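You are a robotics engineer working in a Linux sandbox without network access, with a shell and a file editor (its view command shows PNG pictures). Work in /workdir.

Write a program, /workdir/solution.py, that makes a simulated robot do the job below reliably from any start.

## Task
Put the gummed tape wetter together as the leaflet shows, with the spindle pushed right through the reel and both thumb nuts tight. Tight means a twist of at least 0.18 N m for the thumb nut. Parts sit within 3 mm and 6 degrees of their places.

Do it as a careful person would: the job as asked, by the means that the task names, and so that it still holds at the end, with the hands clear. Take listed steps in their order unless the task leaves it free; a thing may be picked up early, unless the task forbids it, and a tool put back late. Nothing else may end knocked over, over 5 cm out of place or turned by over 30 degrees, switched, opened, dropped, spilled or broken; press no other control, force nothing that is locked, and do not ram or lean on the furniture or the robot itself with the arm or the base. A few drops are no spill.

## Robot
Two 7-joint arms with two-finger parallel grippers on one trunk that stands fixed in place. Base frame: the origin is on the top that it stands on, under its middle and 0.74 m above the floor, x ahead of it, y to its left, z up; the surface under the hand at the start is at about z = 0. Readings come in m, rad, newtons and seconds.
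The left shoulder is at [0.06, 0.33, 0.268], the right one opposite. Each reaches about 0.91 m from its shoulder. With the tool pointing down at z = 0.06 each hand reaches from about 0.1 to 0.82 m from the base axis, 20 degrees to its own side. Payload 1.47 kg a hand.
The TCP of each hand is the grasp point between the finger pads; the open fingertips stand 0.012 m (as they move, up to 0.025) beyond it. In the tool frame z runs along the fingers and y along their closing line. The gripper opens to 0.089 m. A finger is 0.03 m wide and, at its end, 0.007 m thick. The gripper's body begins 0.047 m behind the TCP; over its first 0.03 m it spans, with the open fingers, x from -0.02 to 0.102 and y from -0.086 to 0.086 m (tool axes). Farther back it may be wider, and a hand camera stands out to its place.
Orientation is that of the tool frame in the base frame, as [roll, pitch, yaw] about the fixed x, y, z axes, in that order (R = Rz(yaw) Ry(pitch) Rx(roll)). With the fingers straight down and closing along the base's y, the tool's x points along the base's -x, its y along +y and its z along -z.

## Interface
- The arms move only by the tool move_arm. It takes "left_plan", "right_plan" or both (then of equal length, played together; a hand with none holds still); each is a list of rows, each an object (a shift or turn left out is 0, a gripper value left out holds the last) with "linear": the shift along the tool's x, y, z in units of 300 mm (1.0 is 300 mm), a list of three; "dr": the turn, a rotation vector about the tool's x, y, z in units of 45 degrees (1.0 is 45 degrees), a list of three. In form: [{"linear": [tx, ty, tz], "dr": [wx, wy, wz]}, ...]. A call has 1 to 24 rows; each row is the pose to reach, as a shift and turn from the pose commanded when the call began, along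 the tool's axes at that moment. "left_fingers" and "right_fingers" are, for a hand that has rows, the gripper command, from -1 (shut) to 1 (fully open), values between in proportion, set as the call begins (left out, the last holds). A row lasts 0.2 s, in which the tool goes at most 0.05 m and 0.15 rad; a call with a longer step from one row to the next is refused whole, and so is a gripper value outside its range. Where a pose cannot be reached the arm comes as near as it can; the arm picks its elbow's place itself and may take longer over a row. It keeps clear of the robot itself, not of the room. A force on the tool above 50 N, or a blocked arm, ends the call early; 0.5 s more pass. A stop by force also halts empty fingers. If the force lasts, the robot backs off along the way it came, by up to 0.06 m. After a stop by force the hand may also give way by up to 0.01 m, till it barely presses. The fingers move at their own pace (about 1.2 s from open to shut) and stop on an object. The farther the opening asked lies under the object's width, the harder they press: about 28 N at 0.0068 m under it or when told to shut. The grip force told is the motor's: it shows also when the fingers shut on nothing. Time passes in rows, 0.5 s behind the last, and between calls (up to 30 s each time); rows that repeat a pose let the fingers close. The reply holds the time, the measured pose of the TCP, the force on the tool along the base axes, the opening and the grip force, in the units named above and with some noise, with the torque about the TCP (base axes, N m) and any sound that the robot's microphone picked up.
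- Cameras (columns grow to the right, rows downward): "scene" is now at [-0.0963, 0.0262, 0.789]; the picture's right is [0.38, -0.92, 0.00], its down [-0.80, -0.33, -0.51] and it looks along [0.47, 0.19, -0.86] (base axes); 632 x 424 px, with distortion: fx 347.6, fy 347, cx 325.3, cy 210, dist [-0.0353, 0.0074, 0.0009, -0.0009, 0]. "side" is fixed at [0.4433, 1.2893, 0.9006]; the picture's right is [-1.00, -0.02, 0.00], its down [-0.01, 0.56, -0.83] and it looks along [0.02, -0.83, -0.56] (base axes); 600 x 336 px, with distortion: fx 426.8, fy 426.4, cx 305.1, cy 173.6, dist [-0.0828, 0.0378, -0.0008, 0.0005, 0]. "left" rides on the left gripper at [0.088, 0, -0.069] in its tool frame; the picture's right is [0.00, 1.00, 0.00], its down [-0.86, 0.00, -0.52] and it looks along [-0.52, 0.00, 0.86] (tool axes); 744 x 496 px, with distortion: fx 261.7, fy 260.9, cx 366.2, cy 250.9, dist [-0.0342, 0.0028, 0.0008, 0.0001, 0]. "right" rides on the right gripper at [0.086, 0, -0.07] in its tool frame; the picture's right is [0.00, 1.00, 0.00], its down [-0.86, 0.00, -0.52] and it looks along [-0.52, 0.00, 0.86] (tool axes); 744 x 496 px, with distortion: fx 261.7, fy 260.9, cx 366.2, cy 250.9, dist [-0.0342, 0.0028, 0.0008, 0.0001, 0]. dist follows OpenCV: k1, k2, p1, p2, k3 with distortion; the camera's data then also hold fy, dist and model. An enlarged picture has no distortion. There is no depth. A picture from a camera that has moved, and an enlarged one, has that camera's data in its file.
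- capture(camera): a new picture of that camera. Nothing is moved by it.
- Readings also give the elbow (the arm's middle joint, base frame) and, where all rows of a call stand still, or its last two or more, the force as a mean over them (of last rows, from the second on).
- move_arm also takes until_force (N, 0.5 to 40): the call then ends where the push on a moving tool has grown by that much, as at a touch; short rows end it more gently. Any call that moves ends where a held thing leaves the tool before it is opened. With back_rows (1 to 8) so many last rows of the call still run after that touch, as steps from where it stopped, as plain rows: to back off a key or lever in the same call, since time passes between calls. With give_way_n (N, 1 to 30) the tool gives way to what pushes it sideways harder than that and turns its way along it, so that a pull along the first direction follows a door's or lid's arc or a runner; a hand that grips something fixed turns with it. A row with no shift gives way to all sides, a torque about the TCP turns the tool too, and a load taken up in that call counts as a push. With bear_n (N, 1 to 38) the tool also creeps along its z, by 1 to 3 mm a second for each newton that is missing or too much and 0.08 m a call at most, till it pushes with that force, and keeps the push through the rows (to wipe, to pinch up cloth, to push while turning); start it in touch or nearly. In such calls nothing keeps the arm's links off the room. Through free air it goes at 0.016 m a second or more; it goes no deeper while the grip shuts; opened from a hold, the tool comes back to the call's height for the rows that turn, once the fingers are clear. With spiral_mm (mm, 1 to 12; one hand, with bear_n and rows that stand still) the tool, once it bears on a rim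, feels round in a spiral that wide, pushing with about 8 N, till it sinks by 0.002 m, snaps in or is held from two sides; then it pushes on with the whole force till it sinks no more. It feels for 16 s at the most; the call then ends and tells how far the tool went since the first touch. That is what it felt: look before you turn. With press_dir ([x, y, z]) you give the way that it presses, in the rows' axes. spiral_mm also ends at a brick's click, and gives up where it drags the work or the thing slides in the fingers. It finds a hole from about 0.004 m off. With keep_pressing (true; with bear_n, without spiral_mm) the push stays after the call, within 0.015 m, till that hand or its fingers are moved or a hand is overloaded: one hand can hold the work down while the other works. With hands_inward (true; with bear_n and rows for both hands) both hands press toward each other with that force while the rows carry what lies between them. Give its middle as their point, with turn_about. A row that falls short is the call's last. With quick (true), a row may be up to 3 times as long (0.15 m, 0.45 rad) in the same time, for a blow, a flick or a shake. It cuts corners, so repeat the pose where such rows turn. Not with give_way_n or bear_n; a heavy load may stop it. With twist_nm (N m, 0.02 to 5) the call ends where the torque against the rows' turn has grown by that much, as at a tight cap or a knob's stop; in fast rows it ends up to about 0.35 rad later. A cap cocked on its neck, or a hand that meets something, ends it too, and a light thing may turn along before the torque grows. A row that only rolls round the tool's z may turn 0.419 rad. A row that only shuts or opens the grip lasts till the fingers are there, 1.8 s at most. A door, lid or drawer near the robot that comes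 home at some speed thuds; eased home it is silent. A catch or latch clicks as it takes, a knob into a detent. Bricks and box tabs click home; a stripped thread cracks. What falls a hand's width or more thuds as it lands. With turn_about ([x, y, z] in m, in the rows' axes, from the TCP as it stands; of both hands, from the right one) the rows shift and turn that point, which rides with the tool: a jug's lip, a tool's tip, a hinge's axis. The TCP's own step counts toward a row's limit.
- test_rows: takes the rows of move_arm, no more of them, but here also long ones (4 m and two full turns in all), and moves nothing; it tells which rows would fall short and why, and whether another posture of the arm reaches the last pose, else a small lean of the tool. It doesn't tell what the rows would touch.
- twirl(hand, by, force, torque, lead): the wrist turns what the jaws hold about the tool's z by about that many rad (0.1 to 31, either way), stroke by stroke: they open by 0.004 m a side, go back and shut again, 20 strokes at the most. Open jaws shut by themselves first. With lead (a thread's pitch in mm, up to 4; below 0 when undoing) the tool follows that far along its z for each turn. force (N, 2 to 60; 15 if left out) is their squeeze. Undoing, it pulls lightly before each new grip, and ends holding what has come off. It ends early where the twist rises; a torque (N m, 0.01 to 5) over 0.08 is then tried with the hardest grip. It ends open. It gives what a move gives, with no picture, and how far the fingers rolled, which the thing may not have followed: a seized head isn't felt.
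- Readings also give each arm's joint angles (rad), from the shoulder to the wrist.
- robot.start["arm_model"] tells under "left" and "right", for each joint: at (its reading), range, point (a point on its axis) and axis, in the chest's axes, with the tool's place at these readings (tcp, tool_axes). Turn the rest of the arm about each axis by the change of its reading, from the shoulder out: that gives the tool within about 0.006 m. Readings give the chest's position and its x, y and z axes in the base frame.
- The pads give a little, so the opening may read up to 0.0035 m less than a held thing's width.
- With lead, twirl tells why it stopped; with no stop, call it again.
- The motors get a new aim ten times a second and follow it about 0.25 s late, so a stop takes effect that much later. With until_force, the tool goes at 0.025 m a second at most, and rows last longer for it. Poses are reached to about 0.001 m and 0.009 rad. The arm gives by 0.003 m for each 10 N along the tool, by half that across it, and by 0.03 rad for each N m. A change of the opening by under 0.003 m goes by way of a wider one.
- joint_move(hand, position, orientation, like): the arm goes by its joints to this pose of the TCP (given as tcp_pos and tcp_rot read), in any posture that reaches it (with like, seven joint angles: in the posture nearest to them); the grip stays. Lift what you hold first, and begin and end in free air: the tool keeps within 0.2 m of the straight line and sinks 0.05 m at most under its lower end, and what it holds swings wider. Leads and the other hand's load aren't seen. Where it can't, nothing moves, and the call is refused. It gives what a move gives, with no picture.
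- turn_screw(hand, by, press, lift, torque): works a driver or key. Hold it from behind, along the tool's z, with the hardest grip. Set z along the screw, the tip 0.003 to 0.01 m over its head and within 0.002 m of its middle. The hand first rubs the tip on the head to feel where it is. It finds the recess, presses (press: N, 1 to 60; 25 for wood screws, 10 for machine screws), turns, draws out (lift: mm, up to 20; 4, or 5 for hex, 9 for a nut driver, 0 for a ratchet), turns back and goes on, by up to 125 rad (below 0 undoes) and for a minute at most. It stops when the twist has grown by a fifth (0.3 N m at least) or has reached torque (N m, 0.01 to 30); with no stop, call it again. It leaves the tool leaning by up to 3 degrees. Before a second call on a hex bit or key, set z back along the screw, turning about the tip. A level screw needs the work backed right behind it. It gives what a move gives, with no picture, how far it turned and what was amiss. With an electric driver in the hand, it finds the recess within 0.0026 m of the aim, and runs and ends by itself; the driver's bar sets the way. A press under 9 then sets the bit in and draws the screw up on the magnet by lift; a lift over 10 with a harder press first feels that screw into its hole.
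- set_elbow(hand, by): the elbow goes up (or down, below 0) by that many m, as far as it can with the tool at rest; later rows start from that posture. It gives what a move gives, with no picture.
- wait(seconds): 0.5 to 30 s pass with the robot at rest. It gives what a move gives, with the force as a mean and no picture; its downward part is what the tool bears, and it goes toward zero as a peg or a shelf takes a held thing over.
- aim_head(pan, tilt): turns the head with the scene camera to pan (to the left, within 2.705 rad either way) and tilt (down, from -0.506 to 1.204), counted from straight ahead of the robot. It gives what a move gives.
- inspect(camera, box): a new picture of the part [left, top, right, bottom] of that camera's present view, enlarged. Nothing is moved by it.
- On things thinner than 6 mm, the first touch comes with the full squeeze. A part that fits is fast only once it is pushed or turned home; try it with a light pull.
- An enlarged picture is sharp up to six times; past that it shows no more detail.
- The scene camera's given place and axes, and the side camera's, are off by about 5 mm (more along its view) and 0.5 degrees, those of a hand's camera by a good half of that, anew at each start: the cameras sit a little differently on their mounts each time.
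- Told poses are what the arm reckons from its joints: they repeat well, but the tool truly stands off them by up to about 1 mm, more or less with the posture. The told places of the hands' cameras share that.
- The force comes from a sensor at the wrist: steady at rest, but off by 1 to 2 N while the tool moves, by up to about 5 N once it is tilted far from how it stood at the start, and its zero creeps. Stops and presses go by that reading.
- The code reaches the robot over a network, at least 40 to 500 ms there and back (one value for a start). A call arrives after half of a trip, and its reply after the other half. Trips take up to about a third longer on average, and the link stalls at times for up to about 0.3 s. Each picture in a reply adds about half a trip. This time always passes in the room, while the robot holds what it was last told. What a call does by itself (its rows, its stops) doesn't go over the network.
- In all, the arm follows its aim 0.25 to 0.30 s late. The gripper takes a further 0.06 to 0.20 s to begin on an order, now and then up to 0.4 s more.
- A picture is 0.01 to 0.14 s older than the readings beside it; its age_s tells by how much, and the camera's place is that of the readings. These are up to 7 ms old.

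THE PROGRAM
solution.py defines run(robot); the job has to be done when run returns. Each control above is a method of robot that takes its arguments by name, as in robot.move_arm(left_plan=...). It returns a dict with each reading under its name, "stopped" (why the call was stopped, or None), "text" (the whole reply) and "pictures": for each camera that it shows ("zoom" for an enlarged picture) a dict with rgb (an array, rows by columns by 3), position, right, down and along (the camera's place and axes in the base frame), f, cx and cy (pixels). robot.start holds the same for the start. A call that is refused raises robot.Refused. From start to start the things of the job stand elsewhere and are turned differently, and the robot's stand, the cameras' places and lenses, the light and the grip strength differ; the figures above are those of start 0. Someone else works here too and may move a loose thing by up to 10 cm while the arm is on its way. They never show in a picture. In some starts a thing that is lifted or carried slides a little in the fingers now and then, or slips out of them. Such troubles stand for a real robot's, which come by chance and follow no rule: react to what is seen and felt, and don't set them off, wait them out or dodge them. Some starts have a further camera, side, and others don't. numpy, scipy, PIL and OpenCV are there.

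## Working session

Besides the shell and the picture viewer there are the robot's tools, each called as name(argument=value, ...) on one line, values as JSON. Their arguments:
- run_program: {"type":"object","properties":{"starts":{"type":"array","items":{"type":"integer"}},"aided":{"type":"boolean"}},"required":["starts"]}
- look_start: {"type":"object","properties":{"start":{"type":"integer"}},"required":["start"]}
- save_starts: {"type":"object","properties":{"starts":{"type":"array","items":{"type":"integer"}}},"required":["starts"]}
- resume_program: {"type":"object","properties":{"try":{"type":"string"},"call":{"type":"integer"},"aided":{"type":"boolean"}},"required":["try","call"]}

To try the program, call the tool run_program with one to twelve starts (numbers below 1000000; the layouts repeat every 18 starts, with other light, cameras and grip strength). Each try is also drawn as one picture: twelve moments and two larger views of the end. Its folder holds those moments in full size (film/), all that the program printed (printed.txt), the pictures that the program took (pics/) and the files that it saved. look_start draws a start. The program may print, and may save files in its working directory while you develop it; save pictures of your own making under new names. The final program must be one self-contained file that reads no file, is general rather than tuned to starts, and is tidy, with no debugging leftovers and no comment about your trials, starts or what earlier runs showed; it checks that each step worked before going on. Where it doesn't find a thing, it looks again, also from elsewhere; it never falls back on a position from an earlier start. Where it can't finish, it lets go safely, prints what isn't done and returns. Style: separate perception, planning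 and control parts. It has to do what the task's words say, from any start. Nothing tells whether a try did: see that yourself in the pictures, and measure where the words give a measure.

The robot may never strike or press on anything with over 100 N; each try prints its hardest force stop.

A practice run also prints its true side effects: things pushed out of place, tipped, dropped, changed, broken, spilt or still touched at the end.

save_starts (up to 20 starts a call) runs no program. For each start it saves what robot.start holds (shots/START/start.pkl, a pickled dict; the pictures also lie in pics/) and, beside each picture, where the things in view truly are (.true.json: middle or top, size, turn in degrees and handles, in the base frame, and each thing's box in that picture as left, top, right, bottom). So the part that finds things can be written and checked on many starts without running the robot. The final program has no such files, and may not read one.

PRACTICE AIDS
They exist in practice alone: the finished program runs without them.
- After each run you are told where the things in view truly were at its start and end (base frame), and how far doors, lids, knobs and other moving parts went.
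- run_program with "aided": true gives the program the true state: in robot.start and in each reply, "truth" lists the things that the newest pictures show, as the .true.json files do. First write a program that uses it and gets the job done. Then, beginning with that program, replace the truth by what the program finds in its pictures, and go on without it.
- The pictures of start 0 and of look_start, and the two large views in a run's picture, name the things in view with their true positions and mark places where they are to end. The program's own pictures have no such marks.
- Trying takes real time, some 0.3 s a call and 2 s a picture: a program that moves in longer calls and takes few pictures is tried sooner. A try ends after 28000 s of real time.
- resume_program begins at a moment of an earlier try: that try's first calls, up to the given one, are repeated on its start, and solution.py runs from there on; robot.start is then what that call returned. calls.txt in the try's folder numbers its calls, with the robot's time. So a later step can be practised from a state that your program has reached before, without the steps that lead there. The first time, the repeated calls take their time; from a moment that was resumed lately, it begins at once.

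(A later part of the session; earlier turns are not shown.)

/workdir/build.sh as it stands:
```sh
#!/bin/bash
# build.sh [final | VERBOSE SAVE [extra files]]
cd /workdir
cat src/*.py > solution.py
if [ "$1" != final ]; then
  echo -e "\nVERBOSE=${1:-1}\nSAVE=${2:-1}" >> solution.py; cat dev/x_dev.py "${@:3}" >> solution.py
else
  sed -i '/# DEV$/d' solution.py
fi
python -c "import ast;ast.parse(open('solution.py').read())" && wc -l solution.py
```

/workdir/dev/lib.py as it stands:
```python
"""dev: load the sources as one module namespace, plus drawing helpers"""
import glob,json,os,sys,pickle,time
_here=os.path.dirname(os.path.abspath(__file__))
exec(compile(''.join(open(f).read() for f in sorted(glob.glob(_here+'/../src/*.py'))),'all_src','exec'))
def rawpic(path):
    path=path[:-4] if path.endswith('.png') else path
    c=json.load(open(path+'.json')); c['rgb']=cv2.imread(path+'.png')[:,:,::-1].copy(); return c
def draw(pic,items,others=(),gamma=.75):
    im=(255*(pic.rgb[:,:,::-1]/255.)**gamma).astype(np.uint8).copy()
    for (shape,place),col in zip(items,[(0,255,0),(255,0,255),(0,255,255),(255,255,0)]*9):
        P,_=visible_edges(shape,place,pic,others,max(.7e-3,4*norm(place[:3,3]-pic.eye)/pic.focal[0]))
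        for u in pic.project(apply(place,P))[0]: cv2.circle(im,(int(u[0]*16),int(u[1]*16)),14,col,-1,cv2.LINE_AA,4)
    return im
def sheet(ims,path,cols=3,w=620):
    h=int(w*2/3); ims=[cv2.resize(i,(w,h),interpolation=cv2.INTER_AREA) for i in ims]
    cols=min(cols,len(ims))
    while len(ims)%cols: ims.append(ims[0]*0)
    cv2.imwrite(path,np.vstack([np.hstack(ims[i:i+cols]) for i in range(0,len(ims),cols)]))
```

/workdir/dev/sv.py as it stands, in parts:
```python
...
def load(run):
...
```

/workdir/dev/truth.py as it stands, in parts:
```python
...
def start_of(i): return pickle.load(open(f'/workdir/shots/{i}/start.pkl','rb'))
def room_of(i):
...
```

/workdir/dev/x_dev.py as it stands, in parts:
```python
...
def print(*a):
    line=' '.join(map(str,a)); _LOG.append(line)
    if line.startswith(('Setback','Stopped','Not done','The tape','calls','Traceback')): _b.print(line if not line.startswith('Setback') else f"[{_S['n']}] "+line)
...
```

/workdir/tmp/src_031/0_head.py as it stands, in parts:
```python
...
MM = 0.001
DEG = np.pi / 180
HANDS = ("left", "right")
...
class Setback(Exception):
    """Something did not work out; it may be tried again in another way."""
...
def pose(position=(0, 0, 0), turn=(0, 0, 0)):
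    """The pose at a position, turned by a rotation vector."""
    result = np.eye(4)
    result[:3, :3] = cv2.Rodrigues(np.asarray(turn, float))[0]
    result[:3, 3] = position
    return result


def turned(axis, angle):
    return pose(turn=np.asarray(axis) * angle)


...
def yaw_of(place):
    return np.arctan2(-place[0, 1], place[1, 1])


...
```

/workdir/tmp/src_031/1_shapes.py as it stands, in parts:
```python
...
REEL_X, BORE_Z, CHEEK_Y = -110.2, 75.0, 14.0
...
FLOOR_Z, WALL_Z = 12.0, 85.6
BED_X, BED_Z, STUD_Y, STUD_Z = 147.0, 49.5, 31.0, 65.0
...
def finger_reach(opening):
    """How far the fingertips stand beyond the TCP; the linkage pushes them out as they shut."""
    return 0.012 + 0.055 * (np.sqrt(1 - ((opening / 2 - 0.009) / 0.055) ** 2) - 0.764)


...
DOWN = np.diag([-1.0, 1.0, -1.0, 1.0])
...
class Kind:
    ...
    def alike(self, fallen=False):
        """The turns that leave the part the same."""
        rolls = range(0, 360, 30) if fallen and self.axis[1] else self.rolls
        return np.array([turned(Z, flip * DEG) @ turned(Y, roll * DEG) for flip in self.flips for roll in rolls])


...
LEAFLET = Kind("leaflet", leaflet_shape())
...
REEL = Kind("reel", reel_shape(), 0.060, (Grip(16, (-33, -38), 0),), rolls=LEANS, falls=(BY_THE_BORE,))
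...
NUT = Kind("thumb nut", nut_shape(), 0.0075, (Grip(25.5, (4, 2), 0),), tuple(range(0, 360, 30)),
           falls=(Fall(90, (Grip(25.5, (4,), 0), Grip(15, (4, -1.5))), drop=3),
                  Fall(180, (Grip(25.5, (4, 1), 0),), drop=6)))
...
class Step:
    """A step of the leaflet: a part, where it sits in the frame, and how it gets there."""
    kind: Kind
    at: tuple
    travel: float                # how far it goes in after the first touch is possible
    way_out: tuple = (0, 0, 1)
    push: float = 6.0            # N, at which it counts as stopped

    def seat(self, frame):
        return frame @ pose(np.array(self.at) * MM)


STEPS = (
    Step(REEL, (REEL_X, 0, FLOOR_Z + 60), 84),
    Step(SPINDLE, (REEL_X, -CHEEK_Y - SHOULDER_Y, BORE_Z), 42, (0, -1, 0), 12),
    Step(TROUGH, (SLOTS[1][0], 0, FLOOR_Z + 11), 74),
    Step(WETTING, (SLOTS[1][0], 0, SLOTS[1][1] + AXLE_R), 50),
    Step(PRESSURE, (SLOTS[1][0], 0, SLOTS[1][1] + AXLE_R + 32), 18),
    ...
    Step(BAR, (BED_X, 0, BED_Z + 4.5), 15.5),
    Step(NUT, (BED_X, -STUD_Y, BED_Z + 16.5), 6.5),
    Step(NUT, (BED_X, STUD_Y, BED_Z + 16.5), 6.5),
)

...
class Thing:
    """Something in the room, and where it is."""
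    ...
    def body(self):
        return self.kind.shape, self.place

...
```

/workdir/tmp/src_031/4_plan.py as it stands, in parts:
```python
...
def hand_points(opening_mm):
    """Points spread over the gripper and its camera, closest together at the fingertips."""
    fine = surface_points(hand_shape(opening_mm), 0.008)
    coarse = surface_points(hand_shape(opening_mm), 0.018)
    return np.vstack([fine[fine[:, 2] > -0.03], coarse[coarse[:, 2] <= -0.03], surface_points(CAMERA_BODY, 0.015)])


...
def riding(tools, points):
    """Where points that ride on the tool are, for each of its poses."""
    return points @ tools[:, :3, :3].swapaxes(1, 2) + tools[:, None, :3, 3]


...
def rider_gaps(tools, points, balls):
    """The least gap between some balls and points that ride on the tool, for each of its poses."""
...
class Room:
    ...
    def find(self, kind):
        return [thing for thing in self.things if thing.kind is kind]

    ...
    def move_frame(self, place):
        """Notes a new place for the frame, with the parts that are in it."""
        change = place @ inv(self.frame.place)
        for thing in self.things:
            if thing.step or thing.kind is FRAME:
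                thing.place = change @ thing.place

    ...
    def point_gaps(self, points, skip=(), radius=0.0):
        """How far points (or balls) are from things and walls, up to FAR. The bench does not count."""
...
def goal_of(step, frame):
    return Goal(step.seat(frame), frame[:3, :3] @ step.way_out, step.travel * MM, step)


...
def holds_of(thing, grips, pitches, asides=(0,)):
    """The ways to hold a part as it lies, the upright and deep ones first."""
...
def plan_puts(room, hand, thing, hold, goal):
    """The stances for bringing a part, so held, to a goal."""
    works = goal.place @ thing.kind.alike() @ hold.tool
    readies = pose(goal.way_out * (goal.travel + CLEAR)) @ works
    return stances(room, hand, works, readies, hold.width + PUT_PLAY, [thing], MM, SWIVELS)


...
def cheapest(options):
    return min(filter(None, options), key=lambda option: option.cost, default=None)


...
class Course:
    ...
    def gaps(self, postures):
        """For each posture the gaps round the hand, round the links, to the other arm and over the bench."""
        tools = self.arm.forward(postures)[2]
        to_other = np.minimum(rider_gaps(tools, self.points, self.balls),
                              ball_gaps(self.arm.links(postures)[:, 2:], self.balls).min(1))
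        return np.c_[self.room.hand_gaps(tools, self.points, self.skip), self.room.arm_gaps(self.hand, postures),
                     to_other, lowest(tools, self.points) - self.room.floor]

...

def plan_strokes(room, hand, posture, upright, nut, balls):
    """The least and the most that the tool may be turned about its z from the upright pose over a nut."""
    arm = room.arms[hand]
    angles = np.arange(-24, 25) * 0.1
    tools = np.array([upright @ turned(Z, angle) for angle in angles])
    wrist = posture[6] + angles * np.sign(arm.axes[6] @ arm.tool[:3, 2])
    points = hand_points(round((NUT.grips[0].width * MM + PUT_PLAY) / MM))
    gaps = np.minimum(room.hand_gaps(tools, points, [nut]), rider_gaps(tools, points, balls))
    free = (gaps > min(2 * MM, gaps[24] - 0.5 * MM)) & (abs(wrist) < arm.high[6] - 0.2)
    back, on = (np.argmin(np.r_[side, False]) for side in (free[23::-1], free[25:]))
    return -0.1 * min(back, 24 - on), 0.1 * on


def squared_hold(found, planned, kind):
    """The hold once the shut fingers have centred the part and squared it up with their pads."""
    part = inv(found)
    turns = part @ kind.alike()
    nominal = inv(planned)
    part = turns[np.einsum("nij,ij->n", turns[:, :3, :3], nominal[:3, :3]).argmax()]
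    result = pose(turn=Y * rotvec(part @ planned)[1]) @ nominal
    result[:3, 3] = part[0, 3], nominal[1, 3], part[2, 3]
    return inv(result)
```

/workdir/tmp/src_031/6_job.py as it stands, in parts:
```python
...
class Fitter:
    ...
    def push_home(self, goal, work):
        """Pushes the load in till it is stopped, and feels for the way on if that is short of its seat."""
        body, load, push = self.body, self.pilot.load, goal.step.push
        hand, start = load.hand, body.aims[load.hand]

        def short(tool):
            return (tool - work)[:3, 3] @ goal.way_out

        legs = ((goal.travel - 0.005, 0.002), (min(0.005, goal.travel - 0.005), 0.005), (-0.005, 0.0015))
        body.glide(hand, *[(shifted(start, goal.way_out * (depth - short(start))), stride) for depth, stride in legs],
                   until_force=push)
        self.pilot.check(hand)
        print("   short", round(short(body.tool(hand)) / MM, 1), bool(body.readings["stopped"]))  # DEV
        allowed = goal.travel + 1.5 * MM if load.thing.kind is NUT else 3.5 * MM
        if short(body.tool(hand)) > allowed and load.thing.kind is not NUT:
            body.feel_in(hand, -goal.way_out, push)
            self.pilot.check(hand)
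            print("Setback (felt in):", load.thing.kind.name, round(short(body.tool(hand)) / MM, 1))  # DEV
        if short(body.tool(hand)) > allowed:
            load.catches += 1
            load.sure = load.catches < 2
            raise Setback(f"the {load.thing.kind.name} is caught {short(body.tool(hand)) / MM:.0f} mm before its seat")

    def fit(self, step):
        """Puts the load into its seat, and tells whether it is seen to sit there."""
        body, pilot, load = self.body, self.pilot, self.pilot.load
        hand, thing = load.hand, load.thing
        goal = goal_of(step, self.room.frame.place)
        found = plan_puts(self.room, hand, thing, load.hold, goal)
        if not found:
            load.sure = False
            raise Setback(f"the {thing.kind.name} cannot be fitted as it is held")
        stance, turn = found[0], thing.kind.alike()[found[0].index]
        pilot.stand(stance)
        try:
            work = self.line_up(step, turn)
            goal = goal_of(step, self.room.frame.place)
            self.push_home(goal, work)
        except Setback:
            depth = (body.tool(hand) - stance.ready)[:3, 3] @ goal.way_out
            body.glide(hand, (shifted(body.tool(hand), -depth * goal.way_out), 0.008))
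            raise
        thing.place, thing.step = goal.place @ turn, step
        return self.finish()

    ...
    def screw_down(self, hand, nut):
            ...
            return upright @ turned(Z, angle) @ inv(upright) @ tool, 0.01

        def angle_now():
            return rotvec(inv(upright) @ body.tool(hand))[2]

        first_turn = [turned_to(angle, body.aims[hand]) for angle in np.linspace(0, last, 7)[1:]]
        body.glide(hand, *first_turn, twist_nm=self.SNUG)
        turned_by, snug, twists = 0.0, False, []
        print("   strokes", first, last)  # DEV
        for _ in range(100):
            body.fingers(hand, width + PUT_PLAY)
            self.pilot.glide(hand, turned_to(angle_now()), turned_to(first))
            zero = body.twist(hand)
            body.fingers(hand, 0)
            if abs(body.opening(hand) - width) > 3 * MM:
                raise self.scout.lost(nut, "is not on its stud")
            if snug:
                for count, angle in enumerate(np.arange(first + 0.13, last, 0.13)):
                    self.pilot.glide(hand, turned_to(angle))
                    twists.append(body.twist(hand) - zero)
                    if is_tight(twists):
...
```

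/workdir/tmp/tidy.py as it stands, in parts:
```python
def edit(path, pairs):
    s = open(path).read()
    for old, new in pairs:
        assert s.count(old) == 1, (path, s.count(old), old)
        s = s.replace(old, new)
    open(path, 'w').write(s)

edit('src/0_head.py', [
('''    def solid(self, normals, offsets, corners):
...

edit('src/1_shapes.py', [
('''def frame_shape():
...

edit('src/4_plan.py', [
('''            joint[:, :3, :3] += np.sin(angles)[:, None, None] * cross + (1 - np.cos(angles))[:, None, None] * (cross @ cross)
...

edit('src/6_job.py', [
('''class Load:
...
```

resume_program(try="031_start89", call=66, aided=true)

```text
start 89: the program ran to its end; ended at 174 s after 2 calls; force stops 0; side effects: wetter reel is still touched; picture: runs/032_start89/film.png
truly, at the start (base frame, m): tape wetter frame middle [0.265, 0.09, 0.048], turned 167.0 degrees; gummed tape reel middle [0.41, 0.336, 0.068], turned -71.0 degrees; reel spindle middle [0.495, 0.304, 0.016], turned 101.0 degrees; water trough middle [0.25, 0.279, 0.011], turned 107.0 degrees; wetting roller middle [0.489, -0.248, 0.02], turned 67.0 degrees; guide roller middle [0.389, -0.343, 0.031], turned -88.0 degrees; pressure roller middle [0.5, -0.126, 0.012], turned -170.0 degrees; guide roller middle [0.393, -0.457, 0.031], turned -88.0 degrees; tear bar middle [0.304, -0.093, 0.005], turned 169.0 degrees; thumb nut middle [0.177, -0.173, 0.008], turned 108.0 degrees; thumb nut middle [0.343, -0.2, 0.008], turned -68.0 degrees; reel holder middle [0.418, 0.312, 0.02], turned -71.0 degrees; leaflet middle [0.662, -0.021, 0.133], turned -92.0 degrees; roller rack middle [0.39, -0.364, 0.018], turned -88.0 degrees
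truly, at the end (base frame, m): tape wetter frame middle [0.265, 0.09, 0.048], turned 167.0 degrees; gummed tape reel middle [0.371, 0.067, 0.073], turned 167.0 degrees; reel spindle middle [0.495, 0.304, 0.016], turned 101.0 degrees; water trough middle [0.25, 0.279, 0.011], turned 107.0 degrees; wetting roller middle [0.489, -0.248, 0.02], turned 67.0 degrees; guide roller middle [0.389, -0.343, 0.031], turned -88.0 degrees; pressure roller middle [0.5, -0.126, 0.012], turned -170.0 degrees; guide roller middle [0.393, -0.457, 0.031], turned -88.0 degrees; tear bar middle [0.304, -0.093, 0.005], turned 169.0 degrees; thumb nut middle [0.177, -0.173, 0.008], turned 108.0 degrees; thumb nut middle [0.343, -0.2, 0.008], turned -68.0 degrees; reel holder middle [0.418, 0.312, 0.02], turned -71.0 degrees; leaflet middle [0.662, -0.021, 0.133], turned -92.0 degrees; roller rack middle [0.39, -0.364, 0.018], turned -88.0 degrees
left_tcp_pos [0.3725, 0.0656, 0.1469]
left_tcp_rot [-3.138, 0.0, -0.22]
left_ft_force [0.2, -0.1, -1.0]
left_grip_width 0.0161
left_gripper_force 27.7
left_joint angles [0.635, -0.087, 0.066, 2.388, 0.003, 0.843, 0.48]
right_tcp_pos [0.3984, -0.1571, 0.3981]
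right_tcp_rot [3.14, 0.0, -0.71]
right_ft_force [-0.4, -0.2, -0.1]
right_grip_width 0.0889
right_gripper_force 0.0
right_joint angles [0.473, -0.302, -0.002, 1.861, 0.0, 1.587, 1.183]
stopped in row 22 (left hand): the force on the tool changed by as much as was asked; the commanded pose now lies on the row's line, as far along as the tool got
left [('tape wetter frame', [0.265, 0.09, 0.048], 167.0, 0), ('gummed tape reel', [0.371, 0.067, 0.073], 167.0, 2), ('thumb nut', [0.177, -0.173, 0.008], 108.0, 0), ('thumb nut', [0.343, -0.2, 0.008], -68.0, 0)]
right [('tape wetter frame', [0.265, 0.09, 0.048], 167.0, 0), ('gummed tape reel', [0.371, 0.067, 0.073], 167.0, 2), ('thumb nut', [0.177, -0.173, 0.008], 108.0, 0), ('thumb nut', [0.343, -0.2, 0.008], -68.0, 0)]
```

resume_program(try="031_start89", call=57, aided=true)

```text
start 89: the program ran to its end; ended at 156 s after 2 calls; force stops 0; side effects: wetter reel is still touched; picture: runs/033_start89/film.png
truly, at the start (base frame, m): tape wetter frame middle [0.265, 0.09, 0.048], turned 167.0 degrees; gummed tape reel middle [0.41, 0.336, 0.068], turned -71.0 degrees; reel spindle middle [0.495, 0.304, 0.016], turned 101.0 degrees; water trough middle [0.25, 0.279, 0.011], turned 107.0 degrees; wetting roller middle [0.489, -0.248, 0.02], turned 67.0 degrees; guide roller middle [0.389, -0.343, 0.031], turned -88.0 degrees; pressure roller middle [0.5, -0.126, 0.012], turned -170.0 degrees; guide roller middle [0.393, -0.457, 0.031], turned -88.0 degrees; tear bar middle [0.304, -0.093, 0.005], turned 169.0 degrees; thumb nut middle [0.177, -0.173, 0.008], turned 108.0 degrees; thumb nut middle [0.343, -0.2, 0.008], turned -68.0 degrees; reel holder middle [0.418, 0.312, 0.02], turned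 -71.0 degrees; leaflet middle [0.662, -0.021, 0.133], turned -92.0 degrees; roller rack middle [0.39, -0.364, 0.018], turned -88.0 degrees
truly, at the end (base frame, m): tape wetter frame middle [0.265, 0.09, 0.048], turned 167.0 degrees; gummed tape reel middle [0.41, 0.336, 0.068], turned -71.0 degrees; reel spindle middle [0.495, 0.304, 0.016], turned 101.0 degrees; water trough middle [0.25, 0.279, 0.011], turned 107.0 degrees; wetting roller middle [0.489, -0.248, 0.02], turned 67.0 degrees; guide roller middle [0.389, -0.343, 0.031], turned -88.0 degrees; pressure roller middle [0.5, -0.126, 0.012], turned -170.0 degrees; guide roller middle [0.393, -0.457, 0.031], turned -88.0 degrees; tear bar middle [0.304, -0.093, 0.005], turned 169.0 degrees; thumb nut middle [0.177, -0.173, 0.008], turned 108.0 degrees; thumb nut middle [0.343, -0.2, 0.008], turned -68.0 degrees; reel holder middle [0.418, 0.312, 0.02], turned -71.0 degrees; leaflet middle [0.662, -0.021, 0.133], turned -92.0 degrees; roller rack middle [0.39, -0.364, 0.018], turned -88.0 degrees
left_tcp_pos [0.4097, 0.3366, 0.1261]
left_tcp_rot [-3.137, 0.0, 1.902]
left_ft_force [0.1, 0.1, -0.1]
left_mean force [-0.02, -0.02, -0.13]
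left_grip_width 0.0161
left_gripper_force 27.5
left_joint angles [-0.047, -0.243, 0.028, 2.613, 0.01, 0.775, 1.876]
right_tcp_pos [0.3983, -0.1573, 0.3981]
right_tcp_rot [3.14, 0.0, -0.71]
right_ft_force [-0.4, -0.1, 0.3]
right_mean force [-0.3, 0.01, 0.3]
right_grip_width 0.0889
right_gripper_force 0.1
right_joint angles [0.473, -0.302, -0.002, 1.861, 0.0, 1.587, 1.183]
None
left [('tape wetter frame', [0.265, 0.09, 0.048], 167.0, 0), ('gummed tape reel', [0.41, 0.336, 0.068], -71.0, 1), ('thumb nut', [0.177, -0.173, 0.008], 108.0, 0), ('thumb nut', [0.343, -0.2, 0.008], -68.0, 0)]
right [('tape wetter frame', [0.265, 0.09, 0.048], 167.0, 0), ('gummed tape reel', [0.41, 0.336, 0.068], -71.0, 1), ('thumb nut', [0.177, -0.173, 0.008], 108.0, 0), ('thumb nut', [0.343, -0.2, 0.008], -68.0, 0)]
```

resume_program(try="031_start91", call=386, aided=true)

```text
start 91: the program ran to its end; ended at 826 s after 2 calls; force stops 0; side effects: wetter nut is still touched; picture: runs/034_start91/film.png
truly, at the start (base frame, m): tape wetter frame middle [0.32, 0.225, 0.048], turned 134.0 degrees; gummed tape reel middle [0.56, 0.356, 0.068], turned -141.0 degrees; reel spindle middle [0.394, 0.46, 0.013], turned 127.0 degrees; water trough middle [0.325, 0.393, 0.011], turned -55.0 degrees; wetting roller middle [0.159, 0.195, 0.02], turned -35.0 degrees; guide roller middle [0.231, -0.043, 0.031], turned -139.0 degrees; pressure roller middle [0.034, -0.178, 0.012], turned -121.0 degrees; guide roller middle [0.145, -0.119, 0.031], turned -139.0 degrees; tear bar middle [0.252, 0.112, 0.005], turned -12.0 degrees; thumb nut middle [0.048, 0.113, 0.008], turned -31.0 degrees; thumb nut middle [0.123, -0.023, 0.008], turned 171.0 degrees; leaflet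 middle [0.567, 0.018, 0.133], turned -139.0 degrees; reel holder middle [0.54, 0.34, 0.02], turned -141.0 degrees; roller rack middle [0.215, -0.058, 0.018], turned -139.0 degrees
truly, at the end (base frame, m): tape wetter frame middle [0.32, 0.225, 0.048], turned 134.0 degrees; gummed tape reel middle [0.394, 0.144, 0.074], turned 134.0 degrees; reel spindle middle [0.409, 0.158, 0.074], turned -46.0 degrees; water trough middle [0.292, 0.254, 0.023], turned 134.0 degrees; wetting roller middle [0.292, 0.254, 0.042], turned -46.0 degrees; guide roller middle [0.328, 0.216, 0.06], turned -46.0 degrees; pressure roller middle [0.291, 0.254, 0.074], turned 134.0 degrees; guide roller middle [0.256, 0.291, 0.06], turned -46.0 degrees; tear bar middle [0.218, 0.332, 0.054], turned 134.0 degrees; thumb nut middle [0.24, 0.353, 0.066], turned 74.0 degrees; thumb nut middle [0.196, 0.31, 0.072], turned -57.0 degrees; reel holder middle [0.54, 0.34, 0.02], turned -141.0 degrees; roller rack middle [0.214, -0.058, 0.018], turned -138.0 degrees
left_tcp_pos [0.4841, 0.4322, 0.2889]
left_tcp_rot [3.14, 0.0, 0.564]
left_ft_force [0.3, -0.1, -0.3]
left_grip_width 0.0259
left_gripper_force 0.1
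left_joint angles [1.421, -0.853, -1.183, 1.96, -0.77, 1.581, 0.956]
right_tcp_pos [0.1956, 0.3098, 0.0928]
right_tcp_rot [3.14, -0.003, 1.812]
right_ft_force [-0.1, 0.5, 0.5]
right_grip_width 0.0256
right_gripper_force 27.7
right_joint angles [1.346, 0.768, 0.024, 1.323, -0.019, 1.047, -0.44]
stopped in row 6 (right hand): the force on the tool changed by as much as was asked; the commanded pose now lies on the row's line, as far along as the tool got
left [('tape wetter frame', [0.32, 0.225, 0.048], 134.0, 0), ('gummed tape reel', [0.394, 0.144, 0.074], 134.0, 0), ('thumb nut', [0.24, 0.353, 0.066], 74.0, 0), ('thumb nut', [0.196, 0.31, 0.072], -57.0, 0)]
right [('tape wetter frame', [0.32, 0.225, 0.048], 134.0, 0), ('gummed tape reel', [0.394, 0.144, 0.074], 134.0, 0), ('thumb nut', [0.24, 0.353, 0.066], 74.0, 0), ('thumb nut', [0.196, 0.31, 0.072], -57.0, 0)]
```

```bash
cd /workdir; cp tmp/solution_031.py solution.py
```

```text
(no output)
```

```bash
cd /workdir; grep -h "strokes" runs/030_start*/log.txt runs/026_start*/log.txt | awk '{printf "(%.1f %.1f) ", $2,$3}'; echo; sed -n 1,40p dev/truth.py | cut -c1-200; cat > dev/t25.py <<'E'
from truth import *
room=room_of(1); st=start_of(1)
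fr=room.frame; fr.place=pose((0.32,0.225,0),Z*134*DEG)
room.things=[fr,*room.find(LEAFLET)]+[Thing(s.kind,s.seat(fr.place),s) for s in STEPS]
nut=room.things[-1]; print(nut.place[:3,3])
tool=pose((0.1956,0.3098,0.0928),Rotation.from_euler('xyz',[3.14,-0.003,1.812]).as_rotvec())
up=pose(nut.place[:3,3],Z*yaw_of(tool))@DOWN@pose(Z*(4*MM-finger_reach(.0255)))
balls=room.arms['left'].balls(np.array([[1.421,-0.853,-1.183,1.96,-0.77,1.581,0.956]]))[0]
tools=np.array([up@turned(Z,a) for a in np.arange(-24,25)*.1]); P=hand_points(34)
np.set_printoptions(linewidth=220,suppress=True)
for n,g in (('things',room.point_gaps(riding(tools,P),[nut]).min(1)),('fixed',rider_gaps(tools,P,room.fixed)),('arm',rider_gaps(tools,P,balls))): print(n,(g/MM).round().astype(int))
print(plan_strokes(room,'right',np.array([1.346,0.768,0.024,1.323,-0.019,1.047,-0.44]),up,nut,balls))
E
cd dev; python t25.py
```

```text
(-0.0 2.4) (-0.0 2.4) (-0.3 2.1) (-0.4 2.0) (-1.4 1.0) (-0.0 2.4) (-0.8 1.6) (-0.6 1.8) (-0.0 2.4) (-0.0 2.4) (-0.2 2.2) (-0.2 2.2) (-1.3 1.1) (-0.0 2.4) (-1.0 1.4) (-0.0 2.4) (-0.0 2.4) (-0.0 2.4) (-0.0 2.4) (-0.0 2.4) (-1.5 0.9) (-0.0 2.4) (-0.0 2.4) (-0.0 2.4) (-0.0 2.4) (-0.0 2.4) (-1.3 1.1) (-0.0 2.4) (-0.0 2.4) (-0.0 2.4) (-0.0 2.4) (-0.0 2.4) (-1.5 0.9) (-0.0 2.4) (-0.0 2.4) (-1.4 1.0) (-1.3 1.1) (-0.0 2.4) (-0.0 2.4) (-0.0 2.4) (-0.0 2.4) (-0.0 2.4) (-0.0 2.4) (-1.6 0.8) (-0.0 2.4) (-0.0 2.4) 
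from lib import *
np.set_printoptions(precision=3,suppress=True,linewidth=170)
NAMES={'tape wetter frame':FRAME,'leaflet':LEAFLET,'gummed tape reel':REEL,'reel spindle':SPINDLE,'water trough':TROUGH,'wetting roller':WETTING,'pressure roller':PRESSURE,'guide roller':GUIDE,'tear b
def layout(i):
    th={}
    for f in sorted(glob.glob(f'/workdir/shots/{i}/pics/*.true.json')):
        for t in json.load(open(f))['things']: th[(t['name'],tuple(t['centre']))]=t
    return list(th.values())
def truth_place(t):
    k=NAMES.get(t['name']); c=list(t['centre'])
    if k is None or not k.grips: c[2]=0
    p=pose(c,Z*t['yaw']*DEG)
    if k is SPINDLE and c[2]>0.014: p=p@turned(X,t['tilt']*DEG)
    return p
def start_of(i): return pickle.load(open(f'/workdir/shots/{i}/start.pkl','rb'))
def room_of(i):
    s=start_of(i); room=Room({h:Arm(s['arm_model'][h],pose(s['chest position'])) for h in HANDS})
    for t in layout(i):
        if t['name'] in NAMES: room.things.append(Thing(NAMES[t['name']],truth_place(t)))
    L=room.find(LEAFLET)[0].place; room.walls=np.array([[*L[:2,1],L[:2,1]@L[:2,3]+.12]])
    if not room.find(HOLDER): room.things.append(Thing(HOLDER,room.find(REEL)[0].place@pose((.025,0,-.068))))
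    g=grid(np.arange(0,.8,.02),np.arange(-.6,.6,.02),[0]); l=apply(inv(L),g)
    room.spots=g[(l[:,1]<0)&(l[:,1]>-.5)&(abs(l[:,0])<.45)]
    return room
[0.196 0.309 0.066]
things [4 4 4 5 4 4 4 4 4 4 4 4 4 4 4 4 4 4 4 4 4 4 4 4 4 4 4 4 4 4 4 4 4 4 4 4 4 4 4 4 4 4 4 4 4 4 4 4 4]
fixed [  3   5   4   4   5   6  -5 -16 -27 -36 -43 -44 -43 -42 -44 -39 -31 -21 -10   1   6   4   4   5   4   2   1   2   3   2   1   2   4   5   4   4   6   9  13  11  10   9  10  12  12  10   9  10  11]
arm [15 12 10 10 11 13 16 20 23 20 17 16 16 16 16 18 22 22 18 14 12 10 10 11 13 16 20 22 22 22 20 16 13 11 10 10 12 15 19 23 28 33 36 37 37 36 33 30 25]
(np.float64(-0.4), np.float64(0.0))
```

```bash
cd /workdir; cat > tmp/tidy2.py <<'E'
exec(open('tmp/tidy.py').read().split("edit('src/0_head.py'")[0])
edit('src/1_shapes.py', [
('''    push: float = 6.0            # N, at which it counts as stopped
''', '''    push: float = 6.0            # N, at which it counts as stopped
    leeway: float = 3.5          # how far short the hand may stop: a reel may have slid down, a nut meets its thread
'''),
('''    Step(REEL, (REEL_X, 0, FLOOR_Z + 60), 84),
''', '''    Step(REEL, (REEL_X, 0, FLOOR_Z + 60), 84, leeway=25),
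'''),
('''BED_Z + 16.5), 6.5),
    Step(NUT, (BED_X, STUD_Y, BED_Z + 16.5), 6.5),
''', '''BED_Z + 16.5), 6.5, leeway=8),
    Step(NUT, (BED_X, STUD_Y, BED_Z + 16.5), 6.5, leeway=8),
'''),
])
edit('src/4_plan.py', [
('''def plan_strokes(room, hand, posture, upright, nut, balls):
    """The least and the most that the tool may be turned about its z from the upright pose over a nut."""
''', '''def upright_over(seat, tool):
    """The tool's pose on the axis of a nut in its seat, turned about the upright like the given pose."""
    grip = NUT.grips[0]
    height = finger_reach(grip.width * MM) - grip.depths[0] * MM
    return pose(seat[:3, 3] + height * Z, Z * yaw_of(tool)) @ DOWN


def plan_strokes(room, hand, posture, upright, nut, balls, gap=2 * MM):
    """The least and the most that the tool may be turned about its z from the upright pose over a nut."""
'''),
('''    free = (gaps > min(2 * MM, gaps[24] - 0.5 * MM))''', '''    free = (gaps > min(gap, gaps[24] - 0.5 * MM))'''),
('''    return -0.1 * min(back, 24 - on), 0.1 * on
''', '''    return -0.1 * min(back, 24 - on), 0.1 * on


def plan_fitting(room, hand, thing, hold, goal):
    """The stance for putting a held part into its seat, if any. Over a stud it leaves room for long strokes."""
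    found = plan_puts(room, hand, thing, hold, goal)[:24]
    for stance in found if thing.kind is NUT else ():
        upright = upright_over(goal.place, stance.work)
        first, last = plan_strokes(room, hand, stance.work_posture, upright, thing, room.fixed, 3.5 * MM)
        stance.cost += 20 / (last - first + 0.1)
    return cheapest(found)
'''),
])
edit('src/6_job.py', [
('''        allowed = goal.travel + 1.5 * MM if load.thing.kind is NUT else 3.5 * MM
        if short(body.tool(hand)) > allowed and load.thing.kind is not NUT:
''', '''        if short(body.tool(hand)) > leeway and load.thing.kind is not NUT:
'''),
('''        if short(body.tool(hand)) > allowed:
''', '''        if short(body.tool(hand)) > leeway:
'''),
('''        body, load, push = self.body, self.pilot.load, goal.step.push
''', '''        body, load, push, leeway = self.body, self.pilot.load, goal.step.push, goal.step.leeway * MM
'''),
('''        found = plan_puts(self.room, hand, thing, load.hold, goal)
        if not found:
''', '''        stance = plan_fitting(self.room, hand, thing, load.hold, goal)
        if not stance:
'''),
('''        stance, turn = found[0], thing.kind.alike()[found[0].index]
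''', '''        turn = thing.kind.alike()[stance.index]
'''),
('''        upright = pose(nut.place[:3, 3], Z * yaw_of(body.tool(hand))) @ DOWN \\
            @ pose(Z * (NUT.grips[0].depths[0] * MM - finger_reach(width)))
''', '''        upright = upright_over(nut.place, body.tool(hand))
'''),
('''        print("   strokes", first, last)  # DEV
        for _ in range(100):
''', '''        print("   strokes", first, last)  # DEV
        if last - first < 0.35:
            raise Setback("there is no room to turn the thumb nut from this side")
        for _ in range(100):
'''),
])
E
python tmp/tidy2.py; cat > dev/t26.py <<'E'
from truth import *
rng=np.random.default_rng(1)
for i in map(int,sys.argv[1:]):
    room=room_of(i); fr=room.frame; base=fr.place.copy(); out=[]; t=time.time()
    for trial in range(6 if i in (1,) else 1):
      for k in (8,9):
        for hand in HANDS:
            fr.place=pose(np.r_[rng.normal(0,1*MM,2),0])@base
            nut=Thing(NUT,pose((.3,0,.3)))
            room.things=[fr,*room.find(LEAFLET),nut]+[Thing(s.kind,s.seat(fr.place),s) for s in STEPS[:k]]
            hold=holds_of(Thing(NUT,pose(Z*.0075)),NUT.grips,(0,))[0]; goal=goal_of(STEPS[k],fr.place)
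            old=plan_puts(room,hand,nut,hold,goal)[:1]; new=plan_fitting(room,hand,nut,hold,goal)
            if not new: continue
            room.move_frame(pose(np.r_[rng.normal(0,1*MM,2),0])@fr.place)
            r=[np.ptp(plan_strokes(room,hand,s.work_posture,upright_over(STEPS[k].seat(fr.place),s.work),nut,room.fixed)) for s in (old[0],new)]
            out.append(f"{hand[0]}{k}:{r[0]:.1f}>{r[1]:.1f}")
    print(i,*out,round(time.time()-t),'s')
a=pose((.1,.2,.066)); T=pose((0,0,0),Z*.7)@DOWN
print(np.allclose(upright_over(a,T),pose(a[:3,3],Z*yaw_of(T))@DOWN@pose(Z*(4*MM-finger_reach(.0255)))))
E
cd dev; (OMP_NUM_THREADS=1 python t26.py 1 0 2 3 4 5 6 > ../tmp/a.txt 2>&1) & OMP_NUM_THREADS=1 python t26.py 7 8 9 10 11 12 13 14 15 16 17; wait; cat ../tmp/a.txt
```

```text
7 l8:2.4>2.4 r8:2.4>2.4 l9:2.4>2.4 6 s
8 l8:2.4>2.4 r8:2.4>2.4 l9:2.4>2.4 r9:2.4>2.4 8 s
9 l8:2.4>2.4 r8:2.4>2.4 l9:2.4>2.4 r9:2.4>2.4 8 s
10 2 s
11 r8:2.4>2.4 r9:2.4>2.4 5 s
12 l8:2.4>2.4 r8:2.4>2.4 l9:2.4>2.4 r9:2.4>2.4 7 s
13 l8:2.4>2.4 l9:2.4>2.4 5 s
14 l8:2.4>2.4 l9:2.4>2.4 5 s
15 l8:2.4>2.4 r8:2.4>2.4 l9:2.4>2.4 5 s
16 l8:2.4>2.4 3 s
17 r8:2.4>2.4 l9:2.4>2.4 r9:2.4>2.4 7 s
True
1 r8:2.4>2.4 r9:2.4>2.4 r8:2.4>2.4 r9:2.4>2.4 r8:2.4>2.4 r9:2.4>2.4 r8:2.4>2.4 r9:2.4>2.4 r8:2.4>2.4 r9:2.4>2.4 r8:2.4>2.4 r9:2.3>2.4 28 s
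0 l8:2.4>2.4 l9:2.4>2.4 r9:2.4>2.4 6 s
2 r9:2.4>2.4 3 s
3 l8:2.4>2.4 r8:2.4>2.4 l9:2.4>2.4 r9:2.4>2.4 8 s
4 l8:2.4>2.4 r8:2.4>2.4 l9:2.4>2.4 r9:2.4>2.4 8 s
5 r8:2.4>2.4 r9:2.4>2.4 5 s
6 r8:2.4>2.4 r9:2.4>2.4 5 s
True
```

```bash
cd /workdir/dev; sed -i 's/pose((.3,0,.3))/pose((3,0,.3))/' t26.py; (OMP_NUM_THREADS=1 python t26.py 10 16 2 > ../tmp/a.txt 2>&1) & cat > t27.py <<'E'
from truth import *
room=room_of(1); fr=room.frame
for dx in (0,-.001,-.002):
    fr.place=pose((0.32+dx,0.225,0),Z*134*DEG); nut=Thing(NUT,pose((3,0,.3)))
    room.things=[fr,*room.find(LEAFLET),nut]+[Thing(s.kind,s.seat(fr.place),s) for s in STEPS[:9]]
    hold=holds_of(Thing(NUT,pose(Z*.0075)),NUT.grips,(0,))[0]; goal=goal_of(STEPS[9],fr.place)
    old=plan_puts(room,'right',nut,hold,goal); new=plan_fitting(room,'right',nut,hold,goal)
    rg=lambda s: round(float(np.ptp(plan_strokes(room,'right',s.work_posture,upright_over(goal.place,s.work),nut,room.fixed))),1)
    print(dx,len(old),[(round(yaw_of(s.work)/DEG),round(float(s.cost),1),rg(s)) for s in old[:7]],'new',round(yaw_of(new.work)/DEG),rg(new))
E
OMP_NUM_THREADS=1 python t27.py; wait; cat ../tmp/a.txt
```

```text
0 33 [(-136, 12.7, 2.4), (134, 12.8, 2.4), (164, 12.8, 2.4), (-166, 12.8, 2.4), (44, 13.1, 0.5), (-76, 13.3, 0.4), (44, 13.6, 0.5)] new -136 2.4
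-0.001 26 [(134, 12.9, 2.3), (164, 12.9, 2.3), (-166, 12.9, 2.4), (164, 13.8, 2.1), (-166, 13.8, 2.1), (134, 14.1, 2.1), (-166, 15.2, 2.0)] new 134 2.3
-0.002 26 [(134, 12.9, 1.7), (164, 12.9, 2.2), (-166, 12.9, 2.2), (-166, 13.8, 2.0), (164, 13.8, 2.0), (134, 14.2, 1.7), (164, 15.2, 1.8)] new 134 1.7
10 l8:2.4>2.4 r8:2.4>2.4 l9:2.4>2.4 r9:2.4>2.4 8 s
16 l8:2.4>2.4 r8:2.4>2.4 l9:2.4>2.4 r9:2.4>2.4 8 s
2 l8:2.4>2.4 r8:2.4>2.4 l9:2.4>2.4 r9:2.4>2.4 7 s
True
```

```bash
cd /workdir/dev; (OMP_NUM_THREADS=1 timeout 300 python dry.py 1 2>&1 | tail -3) & (OMP_NUM_THREADS=1 timeout 300 python dry.py 17 2>&1 | tail -3); wait; cd ..; ./build.sh final; awk 'length>120{print FNR": "length}' solution.py; grep -c DEV solution.py; diff tmp/solution_031.py solution.py; rm -rf tmp/src_035; cp -r src tmp/src_035; cp solution.py tmp/solution_035.py
```

```text
    The tape wetter is together, and both thumb nuts are tight.
17 {'swings': 67, 'span': 30.08, 'carry': 7.37, 'high': 0.25, 'pics': 24, 'explore': [], 'strokes': [[-0.0, 2.4], [-0.0, 2.4]]} cpu 49
101 MB
    The tape wetter is together, and both thumb nuts are tight.
1 {'swings': 80, 'span': 33.19, 'carry': 9.06, 'high': 0.36, 'pics': 24, 'explore': [(3, 0.9)], 'strokes': [[-0.1, 2.3], [-0.3, 2.1]]} cpu 80
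101 MB
2313 solution.py
0
424a425
>     leeway: float = 3.5          # how far short the hand may stop: a reel may have slid down, a nut meets its thread
431c432
<     Step(REEL, (REEL_X, 0, FLOOR_Z + 60), 84),
---
>     Step(REEL, (REEL_X, 0, FLOOR_Z + 60), 84, leeway=25),
439,440c440,441
<     Step(NUT, (BED_X, -STUD_Y, BED_Z + 16.5), 6.5),
<     Step(NUT, (BED_X, STUD_Y, BED_Z + 16.5), 6.5),
---
>     Step(NUT, (BED_X, -STUD_Y, BED_Z + 16.5), 6.5, leeway=8),
>     Step(NUT, (BED_X, STUD_Y, BED_Z + 16.5), 6.5, leeway=8),
1600c1601,1608
< def plan_strokes(room, hand, posture, upright, nut, balls):
---
> def upright_over(seat, tool):
>     """The tool's pose on the axis of a nut in its seat, turned about the upright like the given pose."""
>     grip = NUT.grips[0]
>     height = finger_reach(grip.width * MM) - grip.depths[0] * MM
>     return pose(seat[:3, 3] + height * Z, Z * yaw_of(tool)) @ DOWN
> 
> 
> def plan_strokes(room, hand, posture, upright, nut, balls, gap=2 * MM):
1608c1616
<     free = (gaps > min(2 * MM, gaps[24] - 0.5 * MM)) & (abs(wrist) < arm.high[6] - 0.2)
---
>     free = (gaps > min(gap, gaps[24] - 0.5 * MM)) & (abs(wrist) < arm.high[6] - 0.2)
1612a1621,1630
> def plan_fitting(room, hand, thing, hold, goal):
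>     """The stance for putting a held part into its seat, if any. Over a stud it leaves room for long strokes."""
>     found = plan_puts(room, hand, thing, hold, goal)[:24]
>     for stance in found if thing.kind is NUT else ():
>         upright = upright_over(goal.place, stance.work)
>         first, last = plan_strokes(room, hand, stance.work_posture, upright, thing, room.fixed, 3.5 * MM)
>         stance.cost += 20 / (last - first + 0.1)
>     return cheapest(found)
> 
> 
2114c2132
<         body, load, push = self.body, self.pilot.load, goal.step.push
---
>         body, load, push, leeway = self.body, self.pilot.load, goal.step.push, goal.step.leeway * MM
2124,2125c2142
<         allowed = goal.travel + 1.5 * MM if load.thing.kind is NUT else 3.5 * MM
<         if short(body.tool(hand)) > allowed and load.thing.kind is not NUT:
---
>         if short(body.tool(hand)) > leeway and load.thing.kind is not NUT:
2128c2145
<         if short(body.tool(hand)) > allowed:
---
>         if short(body.tool(hand)) > leeway:
2138,2139c2155,2156
<         found = plan_puts(self.room, hand, thing, load.hold, goal)
<         if not found:
---
>         stance = plan_fitting(self.room, hand, thing, load.hold, goal)
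>         if not stance:
2142c2159
<         stance, turn = found[0], thing.kind.alike()[found[0].index]
---
>         turn = thing.kind.alike()[stance.index]
2170,2171c2187
<         upright = pose(nut.place[:3, 3], Z * yaw_of(body.tool(hand))) @ DOWN \
<             @ pose(Z * (NUT.grips[0].depths[0] * MM - finger_reach(width)))
---
>         upright = upright_over(nut.place, body.tool(hand))
2182a2199,2200
>         if last - first < 0.35:
>             raise Setback("there is no room to turn the thumb nut from this side")
```

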